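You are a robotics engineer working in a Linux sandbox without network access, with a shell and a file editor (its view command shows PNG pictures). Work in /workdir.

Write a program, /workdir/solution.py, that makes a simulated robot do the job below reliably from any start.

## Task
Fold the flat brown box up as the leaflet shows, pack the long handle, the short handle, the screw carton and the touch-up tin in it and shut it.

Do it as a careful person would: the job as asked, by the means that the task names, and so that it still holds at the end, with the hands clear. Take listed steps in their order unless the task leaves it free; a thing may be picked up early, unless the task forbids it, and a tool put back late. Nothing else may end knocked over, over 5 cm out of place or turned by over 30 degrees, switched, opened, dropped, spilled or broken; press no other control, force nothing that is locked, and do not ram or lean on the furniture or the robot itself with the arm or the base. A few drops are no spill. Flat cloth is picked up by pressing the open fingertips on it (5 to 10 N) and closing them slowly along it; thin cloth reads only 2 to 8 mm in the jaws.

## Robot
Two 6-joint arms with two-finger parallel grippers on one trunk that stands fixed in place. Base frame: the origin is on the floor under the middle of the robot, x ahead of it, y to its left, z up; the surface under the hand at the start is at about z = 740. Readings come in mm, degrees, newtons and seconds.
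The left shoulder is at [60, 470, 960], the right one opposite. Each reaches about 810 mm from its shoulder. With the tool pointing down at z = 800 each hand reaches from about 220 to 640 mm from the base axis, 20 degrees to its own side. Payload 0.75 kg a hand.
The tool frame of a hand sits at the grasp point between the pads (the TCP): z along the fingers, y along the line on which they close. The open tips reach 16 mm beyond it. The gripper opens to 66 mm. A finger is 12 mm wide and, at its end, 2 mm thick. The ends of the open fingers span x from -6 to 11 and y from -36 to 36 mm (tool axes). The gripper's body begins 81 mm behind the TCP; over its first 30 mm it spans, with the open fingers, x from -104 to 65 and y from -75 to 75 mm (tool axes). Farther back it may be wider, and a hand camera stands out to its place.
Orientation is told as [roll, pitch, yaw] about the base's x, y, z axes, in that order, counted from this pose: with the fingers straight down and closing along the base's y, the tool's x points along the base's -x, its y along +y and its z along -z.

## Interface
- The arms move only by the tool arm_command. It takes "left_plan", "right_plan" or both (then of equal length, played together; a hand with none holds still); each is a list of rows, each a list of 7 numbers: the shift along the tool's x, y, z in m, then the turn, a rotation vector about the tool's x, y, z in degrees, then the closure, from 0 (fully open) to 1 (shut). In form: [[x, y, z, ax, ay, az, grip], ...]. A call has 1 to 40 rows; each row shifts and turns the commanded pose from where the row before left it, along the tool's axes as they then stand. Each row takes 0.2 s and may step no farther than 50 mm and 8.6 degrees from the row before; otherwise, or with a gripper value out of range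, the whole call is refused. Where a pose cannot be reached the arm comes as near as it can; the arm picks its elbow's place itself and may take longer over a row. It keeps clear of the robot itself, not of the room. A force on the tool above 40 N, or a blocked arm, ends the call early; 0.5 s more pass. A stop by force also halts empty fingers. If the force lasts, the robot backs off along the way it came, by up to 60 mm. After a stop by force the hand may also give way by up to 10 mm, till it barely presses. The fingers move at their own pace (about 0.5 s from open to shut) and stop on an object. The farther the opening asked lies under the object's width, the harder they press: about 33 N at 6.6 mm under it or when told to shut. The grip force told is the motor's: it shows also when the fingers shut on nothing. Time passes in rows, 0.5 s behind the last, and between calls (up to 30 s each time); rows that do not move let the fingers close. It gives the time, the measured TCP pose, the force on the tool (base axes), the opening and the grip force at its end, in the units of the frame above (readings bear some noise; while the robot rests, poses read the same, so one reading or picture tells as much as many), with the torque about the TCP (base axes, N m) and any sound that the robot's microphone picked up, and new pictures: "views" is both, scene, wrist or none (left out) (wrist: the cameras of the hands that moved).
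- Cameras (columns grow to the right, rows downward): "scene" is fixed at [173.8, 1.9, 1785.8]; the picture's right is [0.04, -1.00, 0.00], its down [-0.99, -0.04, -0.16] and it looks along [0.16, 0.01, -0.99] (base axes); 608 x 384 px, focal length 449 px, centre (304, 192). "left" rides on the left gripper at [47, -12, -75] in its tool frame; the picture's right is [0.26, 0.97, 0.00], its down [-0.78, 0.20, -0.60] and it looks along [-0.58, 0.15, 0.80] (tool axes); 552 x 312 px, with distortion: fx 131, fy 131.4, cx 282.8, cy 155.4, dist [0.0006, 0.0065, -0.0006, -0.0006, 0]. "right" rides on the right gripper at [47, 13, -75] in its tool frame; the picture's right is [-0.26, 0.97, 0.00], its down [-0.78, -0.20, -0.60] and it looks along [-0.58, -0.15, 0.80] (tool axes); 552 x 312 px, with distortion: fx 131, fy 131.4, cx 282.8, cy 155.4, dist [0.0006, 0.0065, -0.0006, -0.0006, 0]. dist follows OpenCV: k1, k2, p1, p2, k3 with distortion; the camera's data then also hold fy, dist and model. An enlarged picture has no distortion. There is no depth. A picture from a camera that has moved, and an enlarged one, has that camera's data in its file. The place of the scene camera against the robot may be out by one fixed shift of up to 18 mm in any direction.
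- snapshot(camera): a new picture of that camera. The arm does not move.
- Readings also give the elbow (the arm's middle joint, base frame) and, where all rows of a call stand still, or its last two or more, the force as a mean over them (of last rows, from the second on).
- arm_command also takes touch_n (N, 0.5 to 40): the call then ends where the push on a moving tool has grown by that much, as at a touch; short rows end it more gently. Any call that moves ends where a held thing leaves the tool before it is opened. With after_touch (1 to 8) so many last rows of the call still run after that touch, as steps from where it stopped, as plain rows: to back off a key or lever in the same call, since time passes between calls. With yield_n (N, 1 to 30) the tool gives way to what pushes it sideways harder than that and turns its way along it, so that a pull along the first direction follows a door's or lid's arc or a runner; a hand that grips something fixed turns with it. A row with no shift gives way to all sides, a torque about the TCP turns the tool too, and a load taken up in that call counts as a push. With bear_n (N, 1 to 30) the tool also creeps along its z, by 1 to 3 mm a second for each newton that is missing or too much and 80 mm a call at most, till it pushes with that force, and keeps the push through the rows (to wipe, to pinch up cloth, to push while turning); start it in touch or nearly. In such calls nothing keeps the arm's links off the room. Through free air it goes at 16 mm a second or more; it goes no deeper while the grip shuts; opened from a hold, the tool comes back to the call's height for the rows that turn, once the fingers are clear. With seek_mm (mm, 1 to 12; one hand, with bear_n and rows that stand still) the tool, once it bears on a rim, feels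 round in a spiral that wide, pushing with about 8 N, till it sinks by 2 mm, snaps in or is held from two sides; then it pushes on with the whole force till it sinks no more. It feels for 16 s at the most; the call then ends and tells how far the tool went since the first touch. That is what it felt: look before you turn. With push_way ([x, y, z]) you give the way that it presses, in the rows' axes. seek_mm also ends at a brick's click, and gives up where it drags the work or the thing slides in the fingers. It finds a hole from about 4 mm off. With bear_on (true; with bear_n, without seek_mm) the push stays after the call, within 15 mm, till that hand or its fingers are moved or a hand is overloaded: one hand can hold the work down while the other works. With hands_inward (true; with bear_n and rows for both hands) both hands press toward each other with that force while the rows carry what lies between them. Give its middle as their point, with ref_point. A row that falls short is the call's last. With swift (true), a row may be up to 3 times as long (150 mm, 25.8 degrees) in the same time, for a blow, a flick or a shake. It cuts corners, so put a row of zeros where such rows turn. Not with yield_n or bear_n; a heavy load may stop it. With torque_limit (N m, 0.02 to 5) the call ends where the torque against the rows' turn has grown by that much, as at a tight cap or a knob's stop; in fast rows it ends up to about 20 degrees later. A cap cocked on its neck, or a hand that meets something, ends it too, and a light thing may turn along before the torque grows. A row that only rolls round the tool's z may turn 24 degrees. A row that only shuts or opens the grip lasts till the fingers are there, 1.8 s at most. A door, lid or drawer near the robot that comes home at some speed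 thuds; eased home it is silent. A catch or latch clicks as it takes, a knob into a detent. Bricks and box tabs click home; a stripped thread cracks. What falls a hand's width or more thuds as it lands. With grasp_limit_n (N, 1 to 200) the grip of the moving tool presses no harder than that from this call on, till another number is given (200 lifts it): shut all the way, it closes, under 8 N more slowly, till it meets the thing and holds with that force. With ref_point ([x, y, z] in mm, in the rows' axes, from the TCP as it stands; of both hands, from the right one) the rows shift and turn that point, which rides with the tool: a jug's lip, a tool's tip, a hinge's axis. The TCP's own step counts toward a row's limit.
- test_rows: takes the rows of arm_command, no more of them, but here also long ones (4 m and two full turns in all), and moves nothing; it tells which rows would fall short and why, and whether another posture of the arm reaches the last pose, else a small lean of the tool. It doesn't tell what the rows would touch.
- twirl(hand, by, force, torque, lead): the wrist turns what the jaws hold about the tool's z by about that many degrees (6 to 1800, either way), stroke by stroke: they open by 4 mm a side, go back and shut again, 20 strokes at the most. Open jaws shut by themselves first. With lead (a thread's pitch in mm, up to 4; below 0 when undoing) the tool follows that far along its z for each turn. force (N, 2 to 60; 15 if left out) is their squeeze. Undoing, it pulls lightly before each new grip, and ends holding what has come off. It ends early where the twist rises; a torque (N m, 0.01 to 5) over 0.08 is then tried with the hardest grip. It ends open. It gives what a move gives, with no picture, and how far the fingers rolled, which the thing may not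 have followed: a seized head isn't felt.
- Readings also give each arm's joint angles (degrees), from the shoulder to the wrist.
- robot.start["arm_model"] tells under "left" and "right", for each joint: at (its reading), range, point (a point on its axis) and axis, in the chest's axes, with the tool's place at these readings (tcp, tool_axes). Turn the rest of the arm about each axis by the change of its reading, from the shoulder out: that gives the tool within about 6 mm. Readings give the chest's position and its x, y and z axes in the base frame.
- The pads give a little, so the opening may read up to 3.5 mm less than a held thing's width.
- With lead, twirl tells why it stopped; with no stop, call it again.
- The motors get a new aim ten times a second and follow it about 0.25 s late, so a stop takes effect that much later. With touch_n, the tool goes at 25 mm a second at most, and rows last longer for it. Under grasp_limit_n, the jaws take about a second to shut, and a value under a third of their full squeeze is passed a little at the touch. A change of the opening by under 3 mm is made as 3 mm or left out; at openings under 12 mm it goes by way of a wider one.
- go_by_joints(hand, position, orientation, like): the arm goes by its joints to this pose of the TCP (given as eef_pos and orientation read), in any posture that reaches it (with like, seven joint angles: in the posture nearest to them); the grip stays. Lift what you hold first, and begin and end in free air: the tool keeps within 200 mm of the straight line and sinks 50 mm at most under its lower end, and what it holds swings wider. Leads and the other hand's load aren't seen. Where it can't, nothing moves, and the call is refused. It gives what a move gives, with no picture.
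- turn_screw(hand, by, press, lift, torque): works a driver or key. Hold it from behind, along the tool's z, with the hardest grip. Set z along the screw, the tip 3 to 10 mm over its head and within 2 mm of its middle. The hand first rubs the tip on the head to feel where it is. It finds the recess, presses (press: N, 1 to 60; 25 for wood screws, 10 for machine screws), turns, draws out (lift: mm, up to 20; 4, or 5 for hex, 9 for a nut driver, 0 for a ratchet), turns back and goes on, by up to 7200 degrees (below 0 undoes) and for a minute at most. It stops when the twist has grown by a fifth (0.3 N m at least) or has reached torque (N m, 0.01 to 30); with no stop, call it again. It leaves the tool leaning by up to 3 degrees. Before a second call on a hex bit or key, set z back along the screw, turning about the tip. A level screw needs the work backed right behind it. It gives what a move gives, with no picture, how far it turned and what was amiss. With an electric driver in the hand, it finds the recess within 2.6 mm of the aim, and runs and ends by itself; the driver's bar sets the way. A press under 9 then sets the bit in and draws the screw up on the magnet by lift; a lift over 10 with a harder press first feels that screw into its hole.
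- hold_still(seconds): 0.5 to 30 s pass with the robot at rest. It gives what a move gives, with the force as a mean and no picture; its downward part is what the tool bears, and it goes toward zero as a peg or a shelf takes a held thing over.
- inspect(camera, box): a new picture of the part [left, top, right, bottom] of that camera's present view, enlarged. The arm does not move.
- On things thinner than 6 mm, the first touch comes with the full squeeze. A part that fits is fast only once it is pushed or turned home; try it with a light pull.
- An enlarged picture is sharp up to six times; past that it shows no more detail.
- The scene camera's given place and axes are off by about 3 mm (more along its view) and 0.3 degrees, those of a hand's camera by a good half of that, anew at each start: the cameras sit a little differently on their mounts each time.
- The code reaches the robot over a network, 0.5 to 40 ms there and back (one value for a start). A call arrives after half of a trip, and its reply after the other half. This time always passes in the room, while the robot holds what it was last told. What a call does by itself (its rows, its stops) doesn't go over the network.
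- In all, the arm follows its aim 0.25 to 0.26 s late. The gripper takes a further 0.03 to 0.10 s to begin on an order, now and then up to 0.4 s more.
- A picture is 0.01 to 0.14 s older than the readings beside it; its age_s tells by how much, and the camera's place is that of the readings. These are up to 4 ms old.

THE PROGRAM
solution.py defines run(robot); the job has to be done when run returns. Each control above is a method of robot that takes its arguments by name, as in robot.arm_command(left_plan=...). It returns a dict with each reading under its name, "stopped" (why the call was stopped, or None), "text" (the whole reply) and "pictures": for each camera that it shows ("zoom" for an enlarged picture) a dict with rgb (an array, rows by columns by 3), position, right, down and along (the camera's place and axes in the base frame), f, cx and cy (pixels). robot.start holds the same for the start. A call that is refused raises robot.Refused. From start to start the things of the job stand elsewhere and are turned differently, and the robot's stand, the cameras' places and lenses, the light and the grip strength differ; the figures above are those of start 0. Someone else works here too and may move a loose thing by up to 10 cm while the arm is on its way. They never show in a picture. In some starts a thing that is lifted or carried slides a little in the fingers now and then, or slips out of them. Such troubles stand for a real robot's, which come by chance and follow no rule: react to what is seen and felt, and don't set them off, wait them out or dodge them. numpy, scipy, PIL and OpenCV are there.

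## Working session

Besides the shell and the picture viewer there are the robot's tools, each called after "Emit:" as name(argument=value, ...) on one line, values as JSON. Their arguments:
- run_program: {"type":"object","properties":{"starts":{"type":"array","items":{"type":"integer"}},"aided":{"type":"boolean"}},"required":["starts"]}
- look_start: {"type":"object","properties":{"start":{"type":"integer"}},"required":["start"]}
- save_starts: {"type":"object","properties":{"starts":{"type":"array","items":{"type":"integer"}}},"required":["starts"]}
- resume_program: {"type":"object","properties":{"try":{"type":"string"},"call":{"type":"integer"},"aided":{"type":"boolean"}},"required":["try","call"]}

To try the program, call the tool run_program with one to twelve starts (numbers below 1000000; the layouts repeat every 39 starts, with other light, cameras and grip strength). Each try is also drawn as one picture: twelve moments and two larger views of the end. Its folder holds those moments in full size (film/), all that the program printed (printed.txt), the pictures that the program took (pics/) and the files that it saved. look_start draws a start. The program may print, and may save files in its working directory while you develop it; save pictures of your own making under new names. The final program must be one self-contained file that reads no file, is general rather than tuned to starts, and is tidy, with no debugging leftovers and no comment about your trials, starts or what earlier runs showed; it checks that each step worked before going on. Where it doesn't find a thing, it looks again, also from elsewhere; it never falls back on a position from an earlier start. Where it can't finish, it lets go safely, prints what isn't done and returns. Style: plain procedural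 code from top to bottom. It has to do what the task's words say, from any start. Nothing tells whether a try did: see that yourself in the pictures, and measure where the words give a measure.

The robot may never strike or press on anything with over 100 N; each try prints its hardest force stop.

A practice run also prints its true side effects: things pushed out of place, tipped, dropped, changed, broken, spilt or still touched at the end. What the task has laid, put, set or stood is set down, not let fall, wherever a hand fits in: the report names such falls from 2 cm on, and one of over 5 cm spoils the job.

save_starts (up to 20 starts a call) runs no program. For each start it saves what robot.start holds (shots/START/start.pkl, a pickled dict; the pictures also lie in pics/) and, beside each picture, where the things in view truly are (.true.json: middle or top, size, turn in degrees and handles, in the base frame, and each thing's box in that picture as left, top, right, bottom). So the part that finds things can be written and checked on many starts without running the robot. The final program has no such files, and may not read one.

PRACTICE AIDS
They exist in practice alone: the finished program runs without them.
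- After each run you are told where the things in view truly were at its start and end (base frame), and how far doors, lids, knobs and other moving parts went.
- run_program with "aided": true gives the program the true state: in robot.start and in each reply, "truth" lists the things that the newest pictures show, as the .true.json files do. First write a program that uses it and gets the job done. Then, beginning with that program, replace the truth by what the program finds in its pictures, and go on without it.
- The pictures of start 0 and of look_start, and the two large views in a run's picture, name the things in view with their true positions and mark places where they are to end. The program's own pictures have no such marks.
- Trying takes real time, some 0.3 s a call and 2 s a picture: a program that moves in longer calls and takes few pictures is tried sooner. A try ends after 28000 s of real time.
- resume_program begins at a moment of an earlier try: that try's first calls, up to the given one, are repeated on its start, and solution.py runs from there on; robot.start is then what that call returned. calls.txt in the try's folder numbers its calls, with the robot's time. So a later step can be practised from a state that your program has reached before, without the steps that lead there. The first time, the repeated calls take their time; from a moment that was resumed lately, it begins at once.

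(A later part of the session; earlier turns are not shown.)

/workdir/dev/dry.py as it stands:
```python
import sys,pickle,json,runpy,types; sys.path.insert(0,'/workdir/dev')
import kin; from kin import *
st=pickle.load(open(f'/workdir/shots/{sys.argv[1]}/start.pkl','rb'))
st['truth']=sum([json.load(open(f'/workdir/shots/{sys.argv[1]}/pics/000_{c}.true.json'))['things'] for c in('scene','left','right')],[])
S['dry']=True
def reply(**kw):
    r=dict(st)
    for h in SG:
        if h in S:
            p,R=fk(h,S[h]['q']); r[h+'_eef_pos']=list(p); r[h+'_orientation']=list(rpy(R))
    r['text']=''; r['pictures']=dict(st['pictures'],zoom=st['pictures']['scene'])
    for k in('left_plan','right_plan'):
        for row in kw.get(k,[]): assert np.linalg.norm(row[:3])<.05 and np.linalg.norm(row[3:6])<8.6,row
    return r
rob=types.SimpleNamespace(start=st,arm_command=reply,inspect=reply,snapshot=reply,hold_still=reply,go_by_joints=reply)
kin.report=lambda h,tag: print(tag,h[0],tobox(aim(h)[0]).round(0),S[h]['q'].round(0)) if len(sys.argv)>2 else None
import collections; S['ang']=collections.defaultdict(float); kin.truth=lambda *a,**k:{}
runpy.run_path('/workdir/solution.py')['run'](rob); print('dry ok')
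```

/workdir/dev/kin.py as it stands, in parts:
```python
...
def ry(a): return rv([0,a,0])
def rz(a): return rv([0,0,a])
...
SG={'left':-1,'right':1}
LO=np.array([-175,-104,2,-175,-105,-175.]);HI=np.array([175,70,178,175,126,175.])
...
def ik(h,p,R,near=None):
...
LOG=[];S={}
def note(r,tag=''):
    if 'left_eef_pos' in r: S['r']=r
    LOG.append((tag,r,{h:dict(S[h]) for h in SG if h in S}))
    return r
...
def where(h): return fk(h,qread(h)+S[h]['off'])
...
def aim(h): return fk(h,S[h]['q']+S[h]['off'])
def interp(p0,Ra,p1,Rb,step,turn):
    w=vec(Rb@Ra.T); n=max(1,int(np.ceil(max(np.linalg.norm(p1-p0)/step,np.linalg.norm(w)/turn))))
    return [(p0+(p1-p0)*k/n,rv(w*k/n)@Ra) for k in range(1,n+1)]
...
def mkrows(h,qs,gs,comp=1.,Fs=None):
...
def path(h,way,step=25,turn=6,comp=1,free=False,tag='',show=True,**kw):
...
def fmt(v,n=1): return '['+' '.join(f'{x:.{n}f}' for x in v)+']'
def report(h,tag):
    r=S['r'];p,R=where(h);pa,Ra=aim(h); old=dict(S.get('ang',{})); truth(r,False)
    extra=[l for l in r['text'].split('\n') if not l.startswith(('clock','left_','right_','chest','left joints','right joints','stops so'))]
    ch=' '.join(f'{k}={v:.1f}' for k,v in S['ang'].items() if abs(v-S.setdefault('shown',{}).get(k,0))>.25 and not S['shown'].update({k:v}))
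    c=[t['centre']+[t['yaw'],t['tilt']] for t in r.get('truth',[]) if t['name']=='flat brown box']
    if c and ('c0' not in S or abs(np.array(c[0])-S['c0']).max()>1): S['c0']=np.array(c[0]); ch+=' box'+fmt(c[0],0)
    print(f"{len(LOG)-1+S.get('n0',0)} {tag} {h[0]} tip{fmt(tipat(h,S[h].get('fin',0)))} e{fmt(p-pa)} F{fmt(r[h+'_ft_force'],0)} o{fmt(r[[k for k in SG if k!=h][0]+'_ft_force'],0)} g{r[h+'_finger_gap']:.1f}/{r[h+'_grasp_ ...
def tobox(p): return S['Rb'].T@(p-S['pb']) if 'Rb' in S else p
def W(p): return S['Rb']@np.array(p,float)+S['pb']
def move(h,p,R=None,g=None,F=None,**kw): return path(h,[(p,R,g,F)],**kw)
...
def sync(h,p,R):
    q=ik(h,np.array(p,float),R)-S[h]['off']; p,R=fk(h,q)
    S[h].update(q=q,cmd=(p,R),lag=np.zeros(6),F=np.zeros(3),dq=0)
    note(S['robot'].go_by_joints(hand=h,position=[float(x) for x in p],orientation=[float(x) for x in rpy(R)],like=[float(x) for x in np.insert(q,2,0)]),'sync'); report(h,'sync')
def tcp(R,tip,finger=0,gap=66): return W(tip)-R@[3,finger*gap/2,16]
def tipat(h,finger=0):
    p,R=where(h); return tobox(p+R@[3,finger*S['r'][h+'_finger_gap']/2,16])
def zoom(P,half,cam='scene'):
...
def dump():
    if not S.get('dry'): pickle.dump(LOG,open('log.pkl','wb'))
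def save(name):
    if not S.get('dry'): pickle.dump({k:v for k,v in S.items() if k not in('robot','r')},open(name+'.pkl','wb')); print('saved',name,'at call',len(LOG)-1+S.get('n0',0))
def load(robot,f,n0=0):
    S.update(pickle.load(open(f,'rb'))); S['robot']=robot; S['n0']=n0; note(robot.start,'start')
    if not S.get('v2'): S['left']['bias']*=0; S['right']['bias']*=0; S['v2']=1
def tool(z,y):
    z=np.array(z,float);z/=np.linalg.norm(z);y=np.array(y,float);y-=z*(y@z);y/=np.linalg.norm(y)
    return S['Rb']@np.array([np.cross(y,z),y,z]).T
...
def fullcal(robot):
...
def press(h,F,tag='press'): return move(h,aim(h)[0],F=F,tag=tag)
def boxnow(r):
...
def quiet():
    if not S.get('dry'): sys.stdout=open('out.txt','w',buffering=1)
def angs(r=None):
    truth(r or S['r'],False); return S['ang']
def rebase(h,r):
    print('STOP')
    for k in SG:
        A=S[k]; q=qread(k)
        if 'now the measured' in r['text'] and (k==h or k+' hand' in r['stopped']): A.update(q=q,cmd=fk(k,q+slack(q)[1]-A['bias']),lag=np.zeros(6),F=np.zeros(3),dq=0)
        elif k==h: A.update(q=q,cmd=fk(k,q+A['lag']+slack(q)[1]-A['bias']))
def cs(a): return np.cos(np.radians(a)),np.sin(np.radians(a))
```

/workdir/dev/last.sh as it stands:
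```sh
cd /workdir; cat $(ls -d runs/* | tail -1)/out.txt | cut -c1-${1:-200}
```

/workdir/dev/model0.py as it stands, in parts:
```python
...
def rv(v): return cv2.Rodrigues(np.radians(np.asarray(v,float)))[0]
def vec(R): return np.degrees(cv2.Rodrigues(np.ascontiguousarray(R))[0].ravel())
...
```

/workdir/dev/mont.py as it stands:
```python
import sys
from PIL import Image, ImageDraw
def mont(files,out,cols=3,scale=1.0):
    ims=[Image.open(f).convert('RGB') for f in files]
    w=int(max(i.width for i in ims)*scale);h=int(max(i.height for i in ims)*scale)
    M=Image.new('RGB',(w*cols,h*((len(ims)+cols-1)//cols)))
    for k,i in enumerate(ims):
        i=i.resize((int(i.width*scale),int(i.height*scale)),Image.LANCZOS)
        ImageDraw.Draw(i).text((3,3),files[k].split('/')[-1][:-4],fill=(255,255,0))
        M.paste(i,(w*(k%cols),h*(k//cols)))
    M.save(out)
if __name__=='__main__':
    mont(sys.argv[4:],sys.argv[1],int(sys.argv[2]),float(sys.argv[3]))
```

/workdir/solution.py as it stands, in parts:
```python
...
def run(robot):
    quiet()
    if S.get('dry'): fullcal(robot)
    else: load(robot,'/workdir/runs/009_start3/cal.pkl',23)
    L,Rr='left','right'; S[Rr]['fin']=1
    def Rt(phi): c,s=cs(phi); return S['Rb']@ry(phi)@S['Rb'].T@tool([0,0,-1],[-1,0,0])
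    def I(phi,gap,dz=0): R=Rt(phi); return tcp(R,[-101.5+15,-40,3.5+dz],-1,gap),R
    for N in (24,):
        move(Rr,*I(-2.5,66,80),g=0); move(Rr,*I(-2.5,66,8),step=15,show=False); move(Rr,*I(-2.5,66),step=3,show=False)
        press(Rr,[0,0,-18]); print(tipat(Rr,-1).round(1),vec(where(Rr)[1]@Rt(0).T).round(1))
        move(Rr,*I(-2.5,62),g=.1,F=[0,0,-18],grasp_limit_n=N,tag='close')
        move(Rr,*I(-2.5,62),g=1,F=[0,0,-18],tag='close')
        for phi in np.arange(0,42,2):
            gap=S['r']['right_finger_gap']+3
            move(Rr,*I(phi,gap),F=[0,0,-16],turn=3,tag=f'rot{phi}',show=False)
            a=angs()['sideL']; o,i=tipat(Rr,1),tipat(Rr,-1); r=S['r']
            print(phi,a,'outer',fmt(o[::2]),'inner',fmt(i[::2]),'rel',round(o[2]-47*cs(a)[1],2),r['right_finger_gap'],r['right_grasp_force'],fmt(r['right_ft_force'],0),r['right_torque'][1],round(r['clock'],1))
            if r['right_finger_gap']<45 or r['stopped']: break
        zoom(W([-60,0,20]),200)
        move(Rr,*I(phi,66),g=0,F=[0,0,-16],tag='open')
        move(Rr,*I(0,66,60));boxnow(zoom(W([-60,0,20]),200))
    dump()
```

Emit:
resume_program(try="009_start3", call=23, aided=true)

```text
start 3: the program ran to its end; ended at 79 s after 12 calls; force stops 0; side effects: none; picture: runs/023_start3/film.png
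truly, at the start (base frame, mm): flat brown box middle [390.0, 8.0, 741.0], turned -2.0 degrees; long handle middle [390.0, -291.0, 748.0], turned 86.0 degrees; flat brown box inside top [390.0, 10.0, 743.0], turned -2.0 degrees; short handle middle [464.0, -269.0, 748.0], turned -97.0 degrees; screw carton middle [571.0, -197.0, 750.0], turned -23.0 degrees; touch-up tin middle [543.0, -325.0, 751.0], turned 74.0 degrees; flat brown box left side middle [264.0, 12.0, 741.0], turned to 0.0 degrees (shut 90.0, open 0.0); flat brown box left front ear middle [260.0, -105.0, 741.0], turned to -0.0 degrees (shut 90.0, open 0.0); flat brown box left back ear middle [268.0, 127.0, 741.0], turned to 0.0 degrees (shut 90.0, open 0.0); flat brown box front wall middle [386.0, -108.0, 741.0], turned to -0.0 degrees (shut 90.0, open 0.0); flat brown box wall top middle [385.0, -135.0, 741.0], turned to -0.0 degrees (shut 90.0, open 0.0); flat brown box back wall middle [393.0, 124.0, 741.0], turned to -0.0 degrees (shut 90.0, open 0.0); flat brown box inner wall middle [384.0, -162.0, 741.0], turned to 0.0 degrees (shut 90.0, open 0.0); flat brown box right side middle [515.0, 4.0, 741.0], turned to 0.0 degrees (shut 90.0, open 0.0); flat brown box left lid wing middle [281.0, 241.0, 741.0], turned to 0.0 degrees (shut 90.0, open 0.0); flat brown box right front ear middle [511.0, -113.0, 741.0], turned to -0.0 degrees (shut 90.0, open 0.0)
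truly, at the end (base frame, mm): flat brown box middle [400.0, 10.0, 742.0], turned 0.0 degrees; long handle middle [390.0, -291.0, 748.0], turned 86.0 degrees; flat brown box inside top [400.0, 11.0, 743.0], turned 0.0 degrees; short handle middle [464.0, -269.0, 748.0], turned -97.0 degrees; screw carton middle [571.0, -197.0, 750.0], turned -23.0 degrees; touch-up tin middle [543.0, -325.0, 751.0], turned 74.0 degrees; flat brown box left side middle [275.0, 10.0, 742.0], turned to 0.0 degrees (shut 90.0, open 0.0); flat brown box left front ear middle [274.0, -107.0, 742.0], turned to 0.1 degrees (shut 90.0, open 0.0); flat brown box left back ear middle [275.0, 126.0, 742.0], turned to 0.1 degrees (shut 90.0, open 0.0); flat brown box front wall middle [399.0, -106.0, 742.0], turned to 0.2 degrees (shut 90.0, open 0.0); flat brown box wall top middle [399.0, -134.0, 742.0], turned to -0.0 degrees (shut 90.0, open 0.0); flat brown box inner wall middle [399.0, -160.0, 742.0], turned to -0.0 degrees (shut 90.0, open 0.0); flat brown box back wall middle [401.0, 125.0, 742.0], turned to 0.0 degrees (shut 90.0, open 0.0); flat brown box left lid wing middle [286.0, 240.0, 742.0], turned to 0.0 degrees (shut 90.0, open 0.0); flat brown box lid flap middle [402.0, 342.0, 742.0], turned to 0.0 degrees (shut 90.0, open 0.0); flat brown box lid middle [402.0, 236.0, 741.0], turned to -0.0 degrees (shut 90.0, open 0.0)
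truly, parts that move: flat brown box left side turns from 90 (shut) to 0 (open) degrees: 0 at the start, 0 to 3.2 on the way, 0 at the end; flat brown box left front ear turns from 90 (shut) to 0 (open) degrees: -0 at the start, -0 to 0.1 on the way, 0.1 at the end; flat brown box left back ear turns from 90 (shut) to 0 (open) degrees: 0 at the start, 0 to 0.1 on the way, 0.1 at the end; flat brown box front wall turns from 90 (shut) to 0 (open) degrees: -0 at the start, -0 to 0.3 on the way, 0.2 at the end; flat brown box wall top turns from 90 (shut) to 0 (open) degrees: -0 at the start, -0 to -0 on the way, -0 at the end; flat brown box back wall turns from 90 (shut) to 0 (open) degrees: -0 at the start, -0 to -0 on the way, 0 at the end; flat brown box inner wall turns from 90 (shut) to 0 (open) degrees: 0 at the start, 0 to 0 on the way, -0 at the end; flat brown box right side turns from 90 (shut) to 0 (open) degrees: 0 at the start, 0 to 0 on the way, -0 at the end
```

```bash
cd /workdir; sh dev/last.sh 200
```

```text
24  r tip[-153.4 -40.9 80.5] e[-0.9 -1.0 -0.3] F[-4 -11 -0] o[1 -1 -2] g66.0/0 M[0.1 0.0 -0.0]  box[390 8 741 -2 0]
27 press r tip[-154.0 -40.3 -1.0] e[-1.5 -0.4 -1.6] F[-1 -1 27] o[1 -1 -0] g66.0/0 M[-0.2 -0.9 -0.1] 
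[-88.1 -40.6   1.8] [-0.2 -2.4 -0.2]
28 close r tip[-148.3 -40.4 -0.7] e[-1.1 -0.3 -1.6] F[-4 -10 24] o[2 -1 -1] g59.4/2 M[0.0 -0.8 -0.0] 
29 close r tip[-147.6 -40.3 -0.5] e[-1.3 -0.1 -1.4] F[-3 -1 26] o[2 -1 -0] g57.6/24 M[-0.4 -0.8 0.0] sideL=0.3
0 3.2 outer [-145.7 2.0] inner [-94.0 1.6] rel -0.63 51.7 14.5 [-7 -10 25] -0.77 76.2
2 0.0 outer [-132.0 3.0] inner [-99.4 1.7] rel 3.04 32.7 0.1 [-5 -8 20] -0.36 76.9
33 open r tip[-155.7 -37.5 4.5] e[-3.4 2.6 -1.5] F[4 11 17] o[1 -0 -0] g65.3/0 M[-0.2 -0.5 -0.0] sideL=-0.0 box[401 12 742 -1 0]
34  r tip[-152.4 -39.5 62.6] e[0.0 0.4 -1.1] F[0 -2 -5] o[1 -0 -1] g65.6/0 M[0.2 0.0 -0.0]  box[400 10 742 0 0]
   box [400.    9.7 740. ] -0.43 res 1.0
```

```bash
cd /workdir
python3 - <<'E'
s=open('solution.py').read()
s=s.replace("for N in (24,):","for N in (11,):").replace("np.arange(0,42,2)","np.r_[0:14:1.5,15:42:3]").replace("F=[0,0,-16],turn=3,","F=[0,0,-18],turn=3,grasp_limit_n=float(np.interp(phi,[0,3,10],[11,13,24])),")
open('solution.py','w').write(s)
E
python3 dev/dry.py 3 | tail -1
```

```text
dry ok
```

Emit:
resume_program(try="009_start3", call=23, aided=true)

```text
start 3: the program ran to its end; ended at 85 s after 18 calls; force stops 0; side effects: none; picture: runs/024_start3/film.png
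truly, at the start (base frame, mm): flat brown box middle [390.0, 8.0, 741.0], turned -2.0 degrees; long handle middle [390.0, -291.0, 748.0], turned 86.0 degrees; flat brown box inside top [390.0, 10.0, 743.0], turned -2.0 degrees; short handle middle [464.0, -269.0, 748.0], turned -97.0 degrees; screw carton middle [571.0, -197.0, 750.0], turned -23.0 degrees; touch-up tin middle [543.0, -325.0, 751.0], turned 74.0 degrees; flat brown box left side middle [264.0, 12.0, 741.0], turned to 0.0 degrees (shut 90.0, open 0.0); flat brown box left front ear middle [260.0, -105.0, 741.0], turned to -0.0 degrees (shut 90.0, open 0.0); flat brown box left back ear middle [268.0, 127.0, 741.0], turned to 0.0 degrees (shut 90.0, open 0.0); flat brown box front wall middle [386.0, -108.0, 741.0], turned to -0.0 degrees (shut 90.0, open 0.0); flat brown box wall top middle [385.0, -135.0, 741.0], turned to -0.0 degrees (shut 90.0, open 0.0); flat brown box back wall middle [393.0, 124.0, 741.0], turned to -0.0 degrees (shut 90.0, open 0.0); flat brown box inner wall middle [384.0, -162.0, 741.0], turned to 0.0 degrees (shut 90.0, open 0.0); flat brown box right side middle [515.0, 4.0, 741.0], turned to 0.0 degrees (shut 90.0, open 0.0); flat brown box left lid wing middle [281.0, 241.0, 741.0], turned to 0.0 degrees (shut 90.0, open 0.0); flat brown box right front ear middle [511.0, -113.0, 741.0], turned to -0.0 degrees (shut 90.0, open 0.0)
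truly, at the end (base frame, mm): flat brown box middle [390.0, 7.0, 742.0], turned -2.0 degrees; long handle middle [390.0, -291.0, 748.0], turned 86.0 degrees; flat brown box inside top [390.0, 9.0, 743.0], turned -2.0 degrees; short handle middle [464.0, -269.0, 748.0], turned -97.0 degrees; screw carton middle [571.0, -197.0, 750.0], turned -23.0 degrees; touch-up tin middle [543.0, -325.0, 751.0], turned 74.0 degrees; flat brown box left side middle [264.0, 12.0, 742.0], turned to 0.1 degrees (shut 90.0, open 0.0); flat brown box left front ear middle [261.0, -106.0, 742.0], turned to 0.0 degrees (shut 90.0, open 0.0); flat brown box front wall middle [386.0, -108.0, 742.0], turned to 0.0 degrees (shut 90.0, open 0.0); flat brown box left back ear middle [268.0, 127.0, 742.0], turned to 0.1 degrees (shut 90.0, open 0.0); flat brown box wall top middle [385.0, -136.0, 742.0], turned to -0.0 degrees (shut 90.0, open 0.0); flat brown box inner wall middle [384.0, -163.0, 742.0], turned to -0.0 degrees (shut 90.0, open 0.0); flat brown box back wall middle [394.0, 123.0, 742.0], turned to -0.0 degrees (shut 90.0, open 0.0); flat brown box left lid wing middle [282.0, 241.0, 742.0], turned to 0.0 degrees (shut 90.0, open 0.0); flat brown box lid flap middle [401.0, 340.0, 741.0], turned to 0.0 degrees (shut 90.0, open 0.0); flat brown box lid middle [397.0, 234.0, 741.0], turned to 0.0 degrees (shut 90.0, open 0.0)
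truly, parts that move: flat brown box left side turns from 90 (shut) to 0 (open) degrees: 0 at the start, 0 to 14.2 on the way, 0.1 at the end; flat brown box left front ear turns from 90 (shut) to 0 (open) degrees: -0 at the start, -0 to -0 on the way, 0 at the end; flat brown box left back ear turns from 90 (shut) to 0 (open) degrees: 0 at the start, 0 to 0.1 on the way, 0.1 at the end; flat brown box front wall turns from 90 (shut) to 0 (open) degrees: -0 at the start, -0 to -0 on the way, 0 at the end; flat brown box wall top turns from 90 (shut) to 0 (open) degrees: -0 at the start, -0 to -0 on the way, -0 at the end; flat brown box back wall turns from 90 (shut) to 0 (open) degrees: -0 at the start, -0 to -0 on the way, -0 at the end; flat brown box inner wall turns from 90 (shut) to 0 (open) degrees: 0 at the start, 0 to 0 on the way, -0 at the end; flat brown box right side turns from 90 (shut) to 0 (open) degrees: 0 at the start, 0 to 0 on the way, 0 at the end
```

```bash
cd /workdir; sh dev/last.sh 200
```

```text
24  r tip[-153.6 -41.8 80.2] e[-1.2 -1.9 -0.6] F[-4 -11 0] o[1 -1 -2] g66.0/0 M[-0.0 0.1 -0.0]  box[390 8 741 -2 0]
27 press r tip[-154.0 -40.1 -1.2] e[-1.5 -0.1 -1.8] F[-0 0 27] o[2 -0 0] g66.0/0 M[-0.2 -0.9 -0.1] 
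[-88.  -40.2   1.7] [-0.1 -2.5 -0.1]
28 close r tip[-148.0 -40.2 -0.7] e[-0.8 -0.1 -1.5] F[-6 -9 26] o[2 -0 -0] g59.5/1 M[-0.0 -0.9 0.0] 
29 close r tip[-147.5 -40.1 -0.6] e[-0.5 0.0 -1.5] F[-3 -1 26] o[1 -1 -0] g59.1/9 M[-0.4 -0.8 -0.0] 
0.0 3.0 outer [-147.5 1.8] inner [-88.5 1.8] rel -0.62 59.0 9.2 [-5 -7 26] -0.96 76.7
1.5 4.8 outer [-147.2 3.1] inner [-88.3 1.7] rel -0.82 58.9 11.7 [-5 -8 22] -0.82 77.4
3.0 6.8 outer [-147.2 4.8] inner [-88.4 1.8] rel -0.76 58.9 10.9 [-5 -9 22] -0.91 78.1
4.5 8.7 outer [-146.8 6.3] inner [-88.3 1.7] rel -0.83 58.7 14.6 [-5 -8 22] -0.91 79.4
6.0 10.8 outer [-146.6 8.1] inner [-88.5 1.9] rel -0.68 58.5 17.7 [-6 -9 22] -0.9 80.1
7.5 12.5 outer [-146.4 9.5] inner [-88.5 1.9] rel -0.65 58.4 17.7 [-5 -10 22] -0.9 80.8
9.0 14.2 outer [-145.8 11.0] inner [-88.3 1.9] rel -0.57 58.2 16.7 [-5 -8 21] -0.93 81.5
10.5 0.0 outer [-116.1 3.8] inner [-105.2 1.8] rel 3.84 11.1 1.1 [3 -3 17] -0.18 82.9
39 open r tip[-160.5 -38.7 14.7] e[-9.7 1.5 -1.2] F[-2 6 20] o[1 -1 -1] g64.3/0 M[-0.4 -0.4 -0.1]  box[388 9 742 -2 0]
40  r tip[-152.2 -38.4 63.3] e[0.4 1.5 -0.4] F[5 12 -3] o[2 -1 -1] g66.0/0 M[0.0 0.0 0.0]  box[390 7 742 -2 0]
   box [389.8   7.5 740. ] -1.95 res 1.0
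```

```bash
cd /workdir; cat > solution.py <<'E'
import sys; sys.path.insert(0,'/workdir/dev')
from kin import *
def look(h,P,half):
    p,R=where(h); pic=S['robot'].start['pictures'][h] if h in S['robot'].start['pictures'] else None
    s=1 if h=='right' else -1
    Rc=R@np.array([[-.26*s,.97,0],[-.78,-.2*s,-.6],[-.58,-.15*s,.8]]).T; c=Rc.T@(W(P)-p-R@([47,12.5*s,-75]+S[h]['mount']))
    u,v=282.8+131*c[0]/c[2],155.4+131*c[1]/c[2]
    LOG.append(('z',S['robot'].inspect(camera=h,box=[int(u-46),int(v-26),int(u+46),int(v+26)]),None))
def run(robot):
    quiet()
    if S.get('dry'): fullcal(robot)
    else: load(robot,'/workdir/runs/009_start3/cal.pkl',23)
    L,Rr='left','right'; S[Rr]['fin']=1
    def Rt(phi): c,s=cs(phi); return S['Rb']@ry(phi)@S['Rb'].T@tool([0,0,-1],[-1,0,0])
    def I(phi,gap,dz=0): R=Rt(phi); return tcp(R,[-101.5+15,-40,3.5+dz],-1,gap),R
    RL=tool([0,-.7,-.7],[1,0,0]); print(vec(RL),RL[:,0])
    if RL[2,0]>0: RL=RL@rz(180)
    move(L,W([-100,150,150])); 
    try: sync(L,tcp(RL,[-150,70,100]),RL); move(L,tcp(RL,[-150,70,15]),RL)
    except Exception as e: print(e)
    move(Rr,*I(-2.5,66,80),g=0); move(Rr,*I(-2.5,66,8),step=15,show=False); move(Rr,*I(-2.5,66),step=3,show=False)
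    press(Rr,[0,0,-18]); print(tipat(Rr,-1).round(1),vec(where(Rr)[1]@Rt(0).T).round(1))
    move(Rr,*I(-2.5,62),g=.1,F=[0,0,-18],grasp_limit_n=14,tag='close')
    move(Rr,*I(-2.5,62),g=1,F=[0,0,-18],tag='close')
    for phi in np.r_[-2,3,6,7:20:.5]:
        gap=S['r']['right_finger_gap']+3
        move(Rr,*I(phi,gap),F=[0,0,-18],turn=1.5,tag=f'rot{phi}',show=False)
        a=angs()['sideL']; o,i=tipat(Rr,1),tipat(Rr,-1); r=S['r']
        print(phi,a,'outer',fmt(o[::2]),'inner',fmt(i[::2]),'rel',round(o[2]-47*cs(a)[1],2),r['right_finger_gap'],r['right_grasp_force'],fmt(r['right_ft_force'],0),r['right_torque'][1],round(r['clock'],1))
        if r['right_finger_gap']<50 or r['stopped']: break
        if phi%1==0: look(L,o,0); look(Rr,o,0)
    dump()
E
python3 dev/dry.py 3 v| tail -32 | head -8
```

```text
close r [-118.  -37.   18.] [ 66.  43.  84.  -3.  52. -21.]
close r [-118.  -37.   18.] [ 66.  43.  84.  -3.  52. -21.]
-2.0 0.0 outer [-154.0 1.1] inner [-88.0 3.4] rel 1.14 66.0 0.0 [-1 -1 -0] 0.02 0.0
3.0 0.0 outer [-153.9 7.0] inner [-88.0 3.6] rel 7.03 66.0 0.0 [-1 -1 -0] 0.02 0.0
6.0 0.0 outer [-153.6 10.6] inner [-88.0 3.7] rel 10.56 66.0 0.0 [-1 -1 -0] 0.02 0.0
7.0 0.0 outer [-153.5 11.7] inner [-88.0 3.7] rel 11.73 66.0 0.0 [-1 -1 -0] 0.02 0.0
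7.5 0.0 outer [-153.4 12.3] inner [-88.0 3.7] rel 12.31 66.0 0.0 [-1 -1 -0] 0.02 0.0
8.0 0.0 outer [-153.3 12.9] inner [-88.0 3.7] rel 12.89 66.0 0.0 [-1 -1 -0] 0.02 0.0
```

Emit:
resume_program(try="009_start3", call=23, aided=true)

```text
start 3: the program ran to its end; ended at 90 s after 27 calls; force stops 0; side effects: order box is still touched; picture: runs/025_start3/film.png
truly, at the start (base frame, mm): flat brown box middle [390.0, 8.0, 741.0], turned -2.0 degrees; long handle middle [390.0, -291.0, 748.0], turned 86.0 degrees; flat brown box inside top [390.0, 10.0, 743.0], turned -2.0 degrees; short handle middle [464.0, -269.0, 748.0], turned -97.0 degrees; screw carton middle [571.0, -197.0, 750.0], turned -23.0 degrees; touch-up tin middle [543.0, -325.0, 751.0], turned 74.0 degrees; flat brown box left side middle [264.0, 12.0, 741.0], turned to 0.0 degrees (shut 90.0, open 0.0); flat brown box left front ear middle [260.0, -105.0, 741.0], turned to -0.0 degrees (shut 90.0, open 0.0); flat brown box left back ear middle [268.0, 127.0, 741.0], turned to 0.0 degrees (shut 90.0, open 0.0); flat brown box front wall middle [386.0, -108.0, 741.0], turned to -0.0 degrees (shut 90.0, open 0.0); flat brown box wall top middle [385.0, -135.0, 741.0], turned to -0.0 degrees (shut 90.0, open 0.0); flat brown box back wall middle [393.0, 124.0, 741.0], turned to -0.0 degrees (shut 90.0, open 0.0); flat brown box inner wall middle [384.0, -162.0, 741.0], turned to 0.0 degrees (shut 90.0, open 0.0); flat brown box right side middle [515.0, 4.0, 741.0], turned to 0.0 degrees (shut 90.0, open 0.0); flat brown box left lid wing middle [281.0, 241.0, 741.0], turned to 0.0 degrees (shut 90.0, open 0.0); flat brown box right front ear middle [511.0, -113.0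, 741.0], turned to -0.0 degrees (shut 90.0, open 0.0)
truly, at the end (base frame, mm): flat brown box middle [388.0, 7.0, 741.0], turned -2.0 degrees; long handle middle [390.0, -291.0, 748.0], turned 86.0 degrees; flat brown box inside top [388.0, 9.0, 743.0], turned -2.0 degrees; short handle middle [464.0, -269.0, 748.0], turned -97.0 degrees; screw carton middle [571.0, -197.0, 750.0], turned -23.0 degrees; touch-up tin middle [543.0, -325.0, 751.0], turned 74.0 degrees; flat brown box left side middle [262.0, 12.0, 742.0], turned to 0.1 degrees (shut 90.0, open 0.0); flat brown box left back ear middle [266.0, 127.0, 742.0], turned to 0.0 degrees (shut 90.0, open 0.0); flat brown box left front ear middle [258.0, -106.0, 742.0], turned to 0.0 degrees (shut 90.0, open 0.0); flat brown box front wall middle [383.0, -108.0, 742.0], turned to 0.0 degrees (shut 90.0, open 0.0); flat brown box back wall middle [392.0, 123.0, 741.0], turned to 0.0 degrees (shut 90.0, open 0.0); flat brown box left lid wing middle [280.0, 241.0, 741.0], turned to 0.0 degrees (shut 90.0, open 0.0); flat brown box wall top middle [382.0, -136.0, 742.0], turned to -0.0 degrees (shut 90.0, open 0.0); flat brown box inner wall middle [381.0, -163.0, 742.0], turned to -0.0 degrees (shut 90.0, open 0.0); flat brown box lid middle [396.0, 233.0, 741.0], turned to -0.0 degrees (shut 90.0, open 0.0); flat brown box right side middle [513.0, 3.0, 742.0], turned to 0.0 degrees (shut 90.0, open 0.0)
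truly, parts that move: flat brown box left side turns from 90 (shut) to 0 (open) degrees: 0 at the start, 0 to 14 on the way, 0.1 at the end; flat brown box left front ear turns from 90 (shut) to 0 (open) degrees: -0 at the start, -0 to -0 on the way, 0 at the end; flat brown box left back ear turns from 90 (shut) to 0 (open) degrees: 0 at the start, 0 to 0 on the way, 0 at the end; flat brown box front wall turns from 90 (shut) to 0 (open) degrees: -0 at the start, -0 to -0 on the way, 0 at the end; flat brown box wall top turns from 90 (shut) to 0 (open) degrees: -0 at the start, -0 to -0 on the way, -0 at the end; flat brown box back wall turns from 90 (shut) to 0 (open) degrees: -0 at the start, -0 to -0 on the way, 0 at the end; flat brown box inner wall turns from 90 (shut) to 0 (open) degrees: 0 at the start, 0 to 0 on the way, -0 at the end; flat brown box right side turns from 90 (shut) to 0 (open) degrees: 0 at the start, 0 to 0 on the way, 0 at the end
```

```bash
cd /workdir; sh dev/last.sh 200; ls $(ls -d runs/* | tail -1)/pics | grep png | tr '\n' ' '
```

```text
[102.68941779  99.41837702 -42.53534956] [ 0.02288254  0.70673644 -0.70710678]
24  l tip[-104.8 149.1 133.8] e[-1.7 -0.6 -0.3] F[-4 6 1] o[6 5 -0] g66.0/0 M[0.1 0.1 -0.0]  box[390 8 741 -2 0]
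25 sync l tip[-151.2 69.2 99.7] e[-1.1 -0.7 -0.3] F[2 -1 3] o[4 3 -1] g66.0/0 M[-0.1 0.1 -0.1] 
STOP
26  l tip[-148.1 68.8 37.4] e[0.0 0.0 0.0] F[-6 13 20] o[5 3 -1] g66.0/0 M[1.0 0.9 -0.4]  left hand out of reach, approached as far as the arm can: row 4 (row 4: the arm would meet the robot's body; s
27  r tip[-153.0 -40.7 80.3] e[-0.6 -0.7 -0.4] F[-4 -11 -0] o[-5 10 18] g66.0/0 M[0.2 -0.0 -0.0] 
30 press r tip[-152.2 -40.3 -1.4] e[0.2 -0.4 -1.9] F[3 6 31] o[7 5 -6] g66.0/0 M[-0.4 -0.6 -0.1] 
[-86.3 -40.4   1.7] [ 0.  -2.7 -0. ]
31 close r tip[-148.5 -40.8 -1.1] e[-0.4 -0.6 -1.9] F[-5 -8 23] o[8 5 -6] g61.3/4 M[0.1 -0.8 0.1] 
32 close r tip[-148.1 -40.7 -0.9] e[-0.1 -0.5 -1.8] F[-2 -1 26] o[7 2 -7] g61.0/14 M[-0.4 -0.8 -0.0] sideL=0.5
-2.0 0.7 outer [-148.1 -0.7] inner [-87.1 1.6] rel -1.32 61.0 14.6 [-4 -6 24] -0.96 83.0
3.0 7.6 outer [-147.8 5.1] inner [-87.2 1.8] rel -1.07 60.7 14.0 [-5 -10 22] -0.88 84.4
6.0 11.2 outer [-147.3 8.0] inner [-87.1 1.8] rel -1.15 60.5 12.7 [-4 -7 23] -1.0 85.4
7.0 12.4 outer [-147.1 9.0] inner [-87.1 1.8] rel -1.11 60.4 12.6 [-4 -8 24] -1.03 86.1
7.5 12.8 outer [-146.6 9.4] inner [-86.7 1.9] rel -0.98 60.4 12.7 [-5 -9 21] -0.99 86.9
8.0 13.9 outer [-146.4 10.3] inner [-86.7 1.8] rel -0.94 60.3 12.3 [-5 -9 22] -1.0 87.6
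8.5 14.0 outer [-146.4 10.5] inner [-86.7 1.9] rel -0.92 60.3 12.6 [-4 -7 21] -1.03 88.4
9.0 0.1 outer [-137.6 9.1] inner [-89.1 1.7] rel 9.02 49.0 0.5 [0 -5 16] -0.46 89.5
048_zoom.png 049_zoom.png 051_zoom.png 052_zoom.png 054_zoom.png 055_zoom.png 057_zoom.png 058_zoom.png 062_zoom.png 063_zoom.png 
```

```bash
cd /workdir/runs/025_start3/pics; python3 ../../../dev/mont.py /tmp/m.png 2 1 048_zoom.png 049_zoom.png 062_zoom.png 063_zoom.png
```

```text
(no output)
```

View /tmp/m.png

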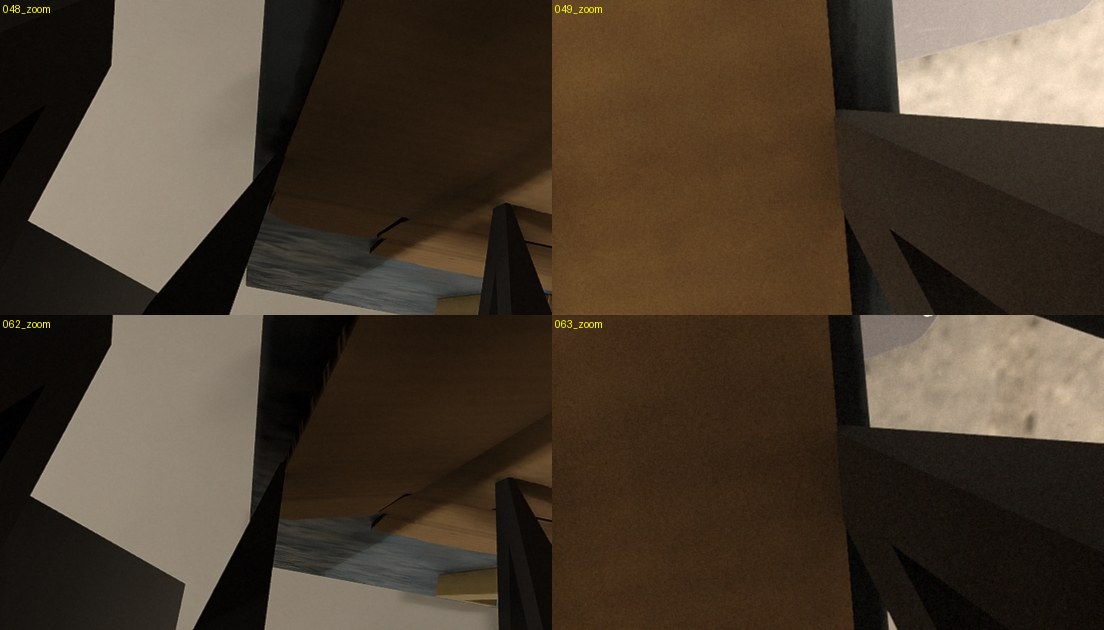

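```bash
cd /workdir
cat >> dev/kin.py <<'E'
def both(ways,step=25,turn=6,tag='',show=True,**kw):
    "ways: hand -> list of (p,R,g,F), equal lengths"
    cur={h:(*aim(h),S[h]['g'],S[h].get('F',np.zeros(3))) for h in ways}; rows={h:[] for h in ways}
    for ws in zip(*ways.values()):
        new={}
        for h,w in zip(ways,ws):
            w=list(w)+[None]*4; c=cur[h]
            new[h]=(c[0] if w[0] is None else np.array(w[0],float),c[1] if w[1] is None else w[1],c[2] if w[2] is None else w[2],np.zeros(3) if w[3] is None else S['Rb']@w[3])
        n=max(max(len(interp(*cur[h][:2],*new[h][:2],step,turn)),int(np.linalg.norm(new[h][3]-cur[h][3])/5)) for h in ways)
        for k in range(1,n+1):
            t=k/n
            for h in ways:
                (p0,Ra,g0,F0),(p,R,g,F)=cur[h],new[h]; a=p0+(p-p0)*t; q=ik(h,a,rv(vec(R@Ra.T)*t)@Ra); A=S[h]
                if q is None or ((q-A['off']<LO+1)|(q-A['off']>HI-1)).any(): dump(); raise RuntimeError(f'unreachable {h} {tag} {a} {q}')
                rows[h]+=mkrows(h,[q-A['off']],[g0+(g-g0)*t],1,[F0+(F-F0)*t])
            m=max(map(len,rows.values()))
            for h in ways: rows[h]+=[[0.]*6+[rows[h][-1][6]]]*(m-len(rows[h]))
        cur=new
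    for i in range(0,m,40):
        r=note(S['robot'].arm_command(**{h+'_plan':rows[h][i:i+40] for h in ways},**kw),tag)
        if r['stopped'] or 'out of reach' in r['text']:
            for h in ways: rebase(h,r)
            show=True; break
    if show:
        for h in ways: report(h,tag)
    return r
def corner(R,finger,gap):
    "lowest corner of a finger's pad, tool frame"
    return np.array([np.interp(R[2,0],[-.05,.05],[8,-2]),finger*gap/2,16])
def at(R,tip,finger=0,gap=66): return W(tip)-R@corner(R,finger,gap)
def tipat(h,finger=0):
    p,R=where(h); return tobox(p+R@corner(R,finger,S['r'][h+'_finger_gap']))
def brot(v): return S['Rb']@rv(v)@S['Rb'].T
def lean(h,beta):
    "closing along u, camera toward own shoulder; +y finger is at -u for the right hand"
    s=SG[h]; return brot([s*beta,0,0])@tool([0,0,-1],[-s,0,0])
E
cat > solution.py <<'E'
import sys; sys.path.insert(0,'/workdir/dev')
from kin import *
def run(robot):
    quiet()
    if S.get('dry'): fullcal(robot)
    else: load(robot,'/workdir/runs/009_start3/cal.pkl',23)
    side={'left':1,'right':-1}; v=30
    out={h:-SG[h]*side[h] for h in SG}
    for h in SG: S[h]['fin']=out[h]
    def Rt(h,phi): return brot([0,-side[h]*phi,0])@lean(h,28)
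    def I(h,phi,gap,dz=0): R=Rt(h,phi); return at(R,[side[h]*88.5,v,3+dz],-out[h],gap),R
    def O(h,phi,gap,a,dz=0): R=Rt(h,phi); c,s=cs(a); return at(R,[side[h]*(101.5+47.2*c),v,47.2*s+dz],out[h],gap),R
    def Fo(h,n,p): return [-side[h]*n,0,-p]
    def gap(h): return S['r'][h+'_finger_gap']
    def line(t):
        a=angs(); r=S['r']
        print(t,a['sideR'],a['sideL'],*[f"| {fmt(tipat(h,out[h])[::2])} {tipat(h,-out[h])[2]:.1f} {gap(h):.1f}/{r[h+'_grasp_force']:.0f} {fmt(r[h+'_ft_force'],0)}" for h in SG])
    both({h:[(*I(h,-2.5,66,120),0)] for h in SG},show=False)
    both({h:[I(h,-2.5,66,8)] for h in SG},step=15,show=False)
    both({h:[I(h,-2.5,66),(None,None,None,Fo(h,0,10))] for h in SG},step=3,tag='down')
    both({h:[(*I(h,-2.5,60),1,Fo(h,6,10)),(None,None,None,Fo(h,16,10))] for h in SG},tag='close',grasp_limit_n=12)
    for phi in (1,5,9,13,17):
        r=both({h:[(*I(h,phi,gap(h)+1),None,Fo(h,18,10))] for h in SG},turn=2,show=False); line(phi)
        if r['stopped'] or min(map(gap,SG))<40: break
    else:
        zoom(W([0,0,20]),200)
        g={h:1-(gap(h)-3)/66 for h in SG}
        for a,phi,n in ((30,15,16),(37,11,14),(45,6,12),(55,0,10),(65,0,9)):
            r=both({h:[(*O(h,phi,gap(h),a),g[h],Fo(h,n,0))] for h in SG},turn=3,step=3,show=False); line(a)
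            if r['stopped']: break
    zoom(W([0,0,20]),200)
    dump()
E
python3 dev/dry.py 3 v| tail -20 | cut -c1-100 | head -8
```

```text
sync l [ 300.  380. 1000.] [ 21. -18. 120.  -0.  78.  21.]
sync r [ 330. -380. 1000.] [ 18. -13. 115.  -0.  77.  18.]
box [ 0.          0.         -1.83003934] [389.68516552   7.69241402 740.        ]
down l [122.  30.  19.] [ 36.  64.  47.  29.  58. -68.]
down r [-122.   30.   19.] [ 65.  42.  92.  25.  21. -45.]
close l [119.  30.  20.] [ 37.  63.  48.  29.  57. -68.]
close r [-119.   30.   20.] [ 64.  42.  91.  25.  22. -46.]
1 0.0 0.0 | [155.0 4.2] 3.0 66.0/0 [0 0 -0] | [-155.0 4.2] 3.0 66.0/0 [-1 -1 -0]
```

Emit:
resume_program(try="009_start3", call=23, aided=true)

```text
start 3: the program ran to its end; ended at 83 s after 16 calls; force stops 0; side effects: none; picture: runs/026_start3/film.png
truly, at the start (base frame, mm): flat brown box middle [390.0, 8.0, 741.0], turned -2.0 degrees; long handle middle [390.0, -291.0, 748.0], turned 86.0 degrees; flat brown box inside top [390.0, 10.0, 743.0], turned -2.0 degrees; short handle middle [464.0, -269.0, 748.0], turned -97.0 degrees; screw carton middle [571.0, -197.0, 750.0], turned -23.0 degrees; touch-up tin middle [543.0, -325.0, 751.0], turned 74.0 degrees; flat brown box left side middle [264.0, 12.0, 741.0], turned to 0.0 degrees (shut 90.0, open 0.0); flat brown box left front ear middle [260.0, -105.0, 741.0], turned to -0.0 degrees (shut 90.0, open 0.0); flat brown box left back ear middle [268.0, 127.0, 741.0], turned to 0.0 degrees (shut 90.0, open 0.0); flat brown box front wall middle [386.0, -108.0, 741.0], turned to -0.0 degrees (shut 90.0, open 0.0); flat brown box wall top middle [385.0, -135.0, 741.0], turned to -0.0 degrees (shut 90.0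, open 0.0); flat brown box back wall middle [393.0, 124.0, 741.0], turned to -0.0 degrees (shut 90.0, open 0.0); flat brown box inner wall middle [384.0, -162.0, 741.0], turned to 0.0 degrees (shut 90.0, open 0.0); flat brown box right side middle [515.0, 4.0, 741.0], turned to 0.0 degrees (shut 90.0, open 0.0); flat brown box left lid wing middle [281.0, 241.0, 741.0], turned to 0.0 degrees (shut 90.0, open 0.0); flat brown box right front ear middle [511.0, -113.0, 741.0], turned to -0.0 degrees (shut 90.0, open 0.0)
truly, at the end (base frame, mm): flat brown box middle [406.0, 6.0, 742.0], turned 0.0 degrees; long handle middle [390.0, -291.0, 748.0], turned 86.0 degrees; flat brown box inside top [406.0, 7.0, 743.0], turned 0.0 degrees; short handle middle [464.0, -269.0, 748.0], turned -97.0 degrees; screw carton middle [571.0, -197.0, 750.0], turned -23.0 degrees; touch-up tin middle [543.0, -325.0, 751.0], turned 74.0 degrees; flat brown box left side middle [280.0, 6.0, 745.0], turned to 7.2 degrees (shut 90.0, open 0.0); flat brown box right side middle [531.0, 5.0, 745.0], turned to 7.4 degrees (shut 90.0, open 0.0); flat brown box left back ear middle [281.0, 121.0, 744.0], turned to 0.0 degrees (shut 90.0, open 0.0); flat brown box back wall middle [406.0, 122.0, 741.0], turned to -0.0 degrees (shut 90.0, open 0.0); flat brown box right back ear middle [532.0, 120.0, 745.0], turned to 0.0 degrees (shut 90.0, open 0.0); flat brown box front wall middle [405.0, -110.0, 742.0], turned to 0.0 degrees (shut 90.0, open 0.0); flat brown box left front ear middle [280.0, -111.0, 745.0], turned to 0.0 degrees (shut 90.0, open 0.0); flat brown box right front ear middle [531.0, -112.0, 745.0], turned to 0.0 degrees (shut 90.0, open 0.0); flat brown box wall top middle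 [405.0, -137.0, 742.0], turned to 0.0 degrees (shut 90.0, open 0.0); flat brown box inner wall middle [405.0, -164.0, 742.0], turned to 0.0 degrees (shut 90.0, open 0.0)
truly, parts that move: flat brown box left side turns from 90 (shut) to 0 (open) degrees: 0 at the start, 0 to 25.4 on the way, 7.2 at the end; flat brown box left front ear turns from 90 (shut) to 0 (open) degrees: -0 at the start, -0 to -0 on the way, 0 at the end; flat brown box left back ear turns from 90 (shut) to 0 (open) degrees: 0 at the start, 0 to 0 on the way, 0 at the end; flat brown box front wall turns from 90 (shut) to 0 (open) degrees: -0 at the start, -0 to -0 on the way, 0 at the end; flat brown box wall top turns from 90 (shut) to 0 (open) degrees: -0 at the start, -0 to -0 on the way, 0 at the end; flat brown box back wall turns from 90 (shut) to 0 (open) degrees: -0 at the start, -0 to -0 on the way, -0 at the end; flat brown box inner wall turns from 90 (shut) to 0 (open) degrees: 0 at the start, 0 to 0 on the way, 0 at the end; flat brown box right side turns from 90 (shut) to 0 (open) degrees: 0 at the start, 0 to 26 on the way, 7.4 at the end
```

```bash
cd /workdir; sh dev/last.sh 220
```

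```text
26 down l tip[154.0 28.6 1.4] e[-0.5 -1.4 1.2] F[6 -2 20] o[2 2 16] g65.9/0 M[0.2 0.6 -0.3]  box[390 8 741 -2 0]
26 down r tip[-155.9 28.9 -0.8] e[-1.4 -1.0 -1.1] F[2 2 16] o[6 -2 20] g65.9/0 M[-0.2 0.2 0.0] 
27 close l tip[151.9 29.3 1.9] e[1.5 -0.8 1.5] F[27 -2 15] o[-25 -9 15] g63.7/10 M[0.1 0.3 -0.1] sideR=0.3
27 close r tip[-148.2 28.7 -0.9] e[0.1 -1.2 -1.4] F[-25 -9 15] o[27 -2 15] g59.6/13 M[0.1 0.1 0.2] 
1 4.6 4.2 | [151.6 5.4] 4.4 63.6/10 [26 -3 10] | [-147.7 2.6] 1.4 59.5/12 [-27 -11 17]
5 9.9 9.5 | [151.0 9.8] 4.5 63.4/11 [24 -1 9] | [-147.2 6.8] 1.4 59.3/12 [-26 -7 14]
9 15.5 14.5 | [149.7 14.1] 4.4 63.0/11 [22 -0 11] | [-146.3 10.7] 1.3 59.0/10 [-24 -5 12]
13 21.2 19.8 | [148.1 18.9] 4.7 62.4/11 [22 -1 11] | [-145.1 14.9] 1.4 58.6/10 [-24 -6 13]
17 26.0 25.4 | [146.3 22.8] 4.8 60.6/10 [22 -1 8] | [-143.0 19.3] 1.9 58.0/11 [-24 -5 13]
30 7.4 7.2 | [114.7 18.5] 5.3 57.1/0 [-4 3 -2] | [-102.3 28.5] 15.9 54.6/0 [8 10 -5]
37 7.4 7.2 | [116.2 27.8] 17.9 57.1/0 [-8 6 1] | [-105.9 33.3] 24.0 54.6/0 [8 10 -5]
45 7.4 7.2 | [113.3 24.0] 19.3 57.1/0 [-10 8 3] | [-106.7 37.7] 32.8 54.6/0 [7 10 -4]
55 7.4 7.2 | [111.1 30.9] 32.0 57.1/0 [-8 6 2] | [-105.4 43.3] 44.0 54.6/0 [6 11 -2]
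65 7.4 7.2 | [104.1 35.0] 36.3 57.1/0 [12 -10 -4] | [-100.5 45.7] 46.6 54.6/0 [-2 -2 -5]
```

```bash
cd /workdir/runs/026_start3/; ls pics/*zoom.png; python3 - <<'E'
import pickle
for t,r,_ in pickle.load(open('log.pkl','rb')):
    if t=='zoom': print([(x['name'],x.get('now')) for x in r['truth'] if 'side' in x['name']])
E
python3 ../../dev/mont.py /tmp/m.png 1 1.3 $(ls pics/*zoom.png | tail -2 | head -1)
```

```text
pics/047_zoom.png
pics/054_zoom.png
[('flat brown box inside', None), ('flat brown box left side', 25.4), ('flat brown box right side', 26.0)]
[('flat brown box inside', None), ('flat brown box left side', 7.2), ('flat brown box right side', 7.4)]
```

View /tmp/m.png

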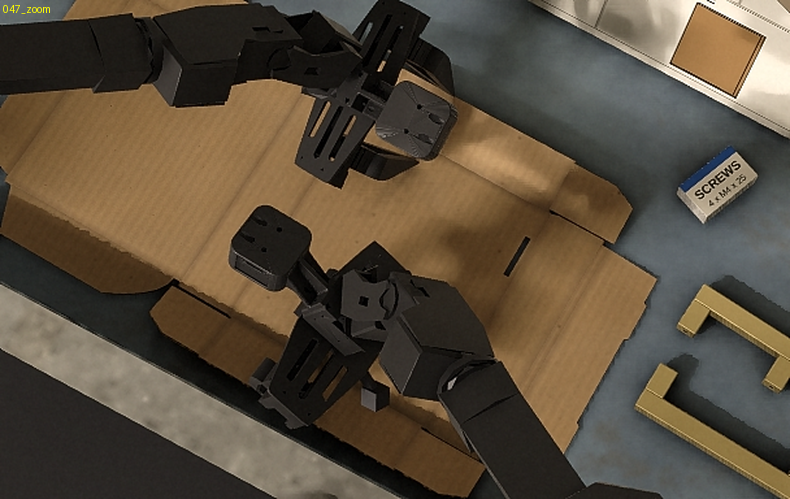

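```bash
cd /workdir
python3 - <<'E'
s=open('solution.py').read()
s=s[:s.index("    for phi in (1,5")]+'''    for phi in (5,13,20,26):
        r=both({h:[(*I(h,phi,gap(h)+1),None,Fo(h,18,10))] for h in SG},turn=2,show=False); line(phi)
        if r['stopped'] or min(map(gap,SG))<30: dump(); return
    zoom(W([0,0,20]),200)
    both({h:[(*I(h,14,60),None,Fo(h,8,8)),(*I(h,8,62),None,Fo(h,0,8)),(*I(h,8,66),0,Fo(h,0,4)),(*I(h,8,66,3),0),O(h,-4,66,0,2)] for h in SG},turn=3,show=False); line('rel')
    boxnow(zoom(W([0,0,20]),200)); save('v')
    n=8
    def T(h,a,phi):
        R=Rt(h,phi); c,s=cs(a); r=np.interp(a,[15,70,110],[47.2,47.2,38]); u=101.5+r*c+1.5*s; z=r*s-np.interp(a,[15,70,110],[10,10,0])+1.5-1.5*c
        return at(R,[side[h]*u,v,z],out[h],66),R
    for a in (15,22,30,40,50,62,75,90,105,120,135,150,165):
        phi=np.interp(a,[60,130],[-4,-20])
        r=both({h:[(*T(h,a,phi),0,Fo(h,n*cs(max(a-90,0))[0],n*cs(max(a-90,0))[1]))] for h in SG},turn=3,step=4,show=False)
        e=np.mean([side[h]*tobox(where(h)[0])[0]-side[h]*tobox(aim(h)[0])[0] for h in SG]); line(f'{a} n={n:.0f} e={e:.1f}')
        n=np.clip(n+.7*e,0,24)
        if r['stopped']: break
    zoom(W([0,0,20]),200)
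    both({h:[(aim(h)[0]+S['Rb']@[side[h]*25,0,60],)] for h in SG},step=8)
    dump()
'''
open('solution.py','w').write(s)
E
python3 dev/dry.py 3 | tail -1
```

```text
dry ok
```

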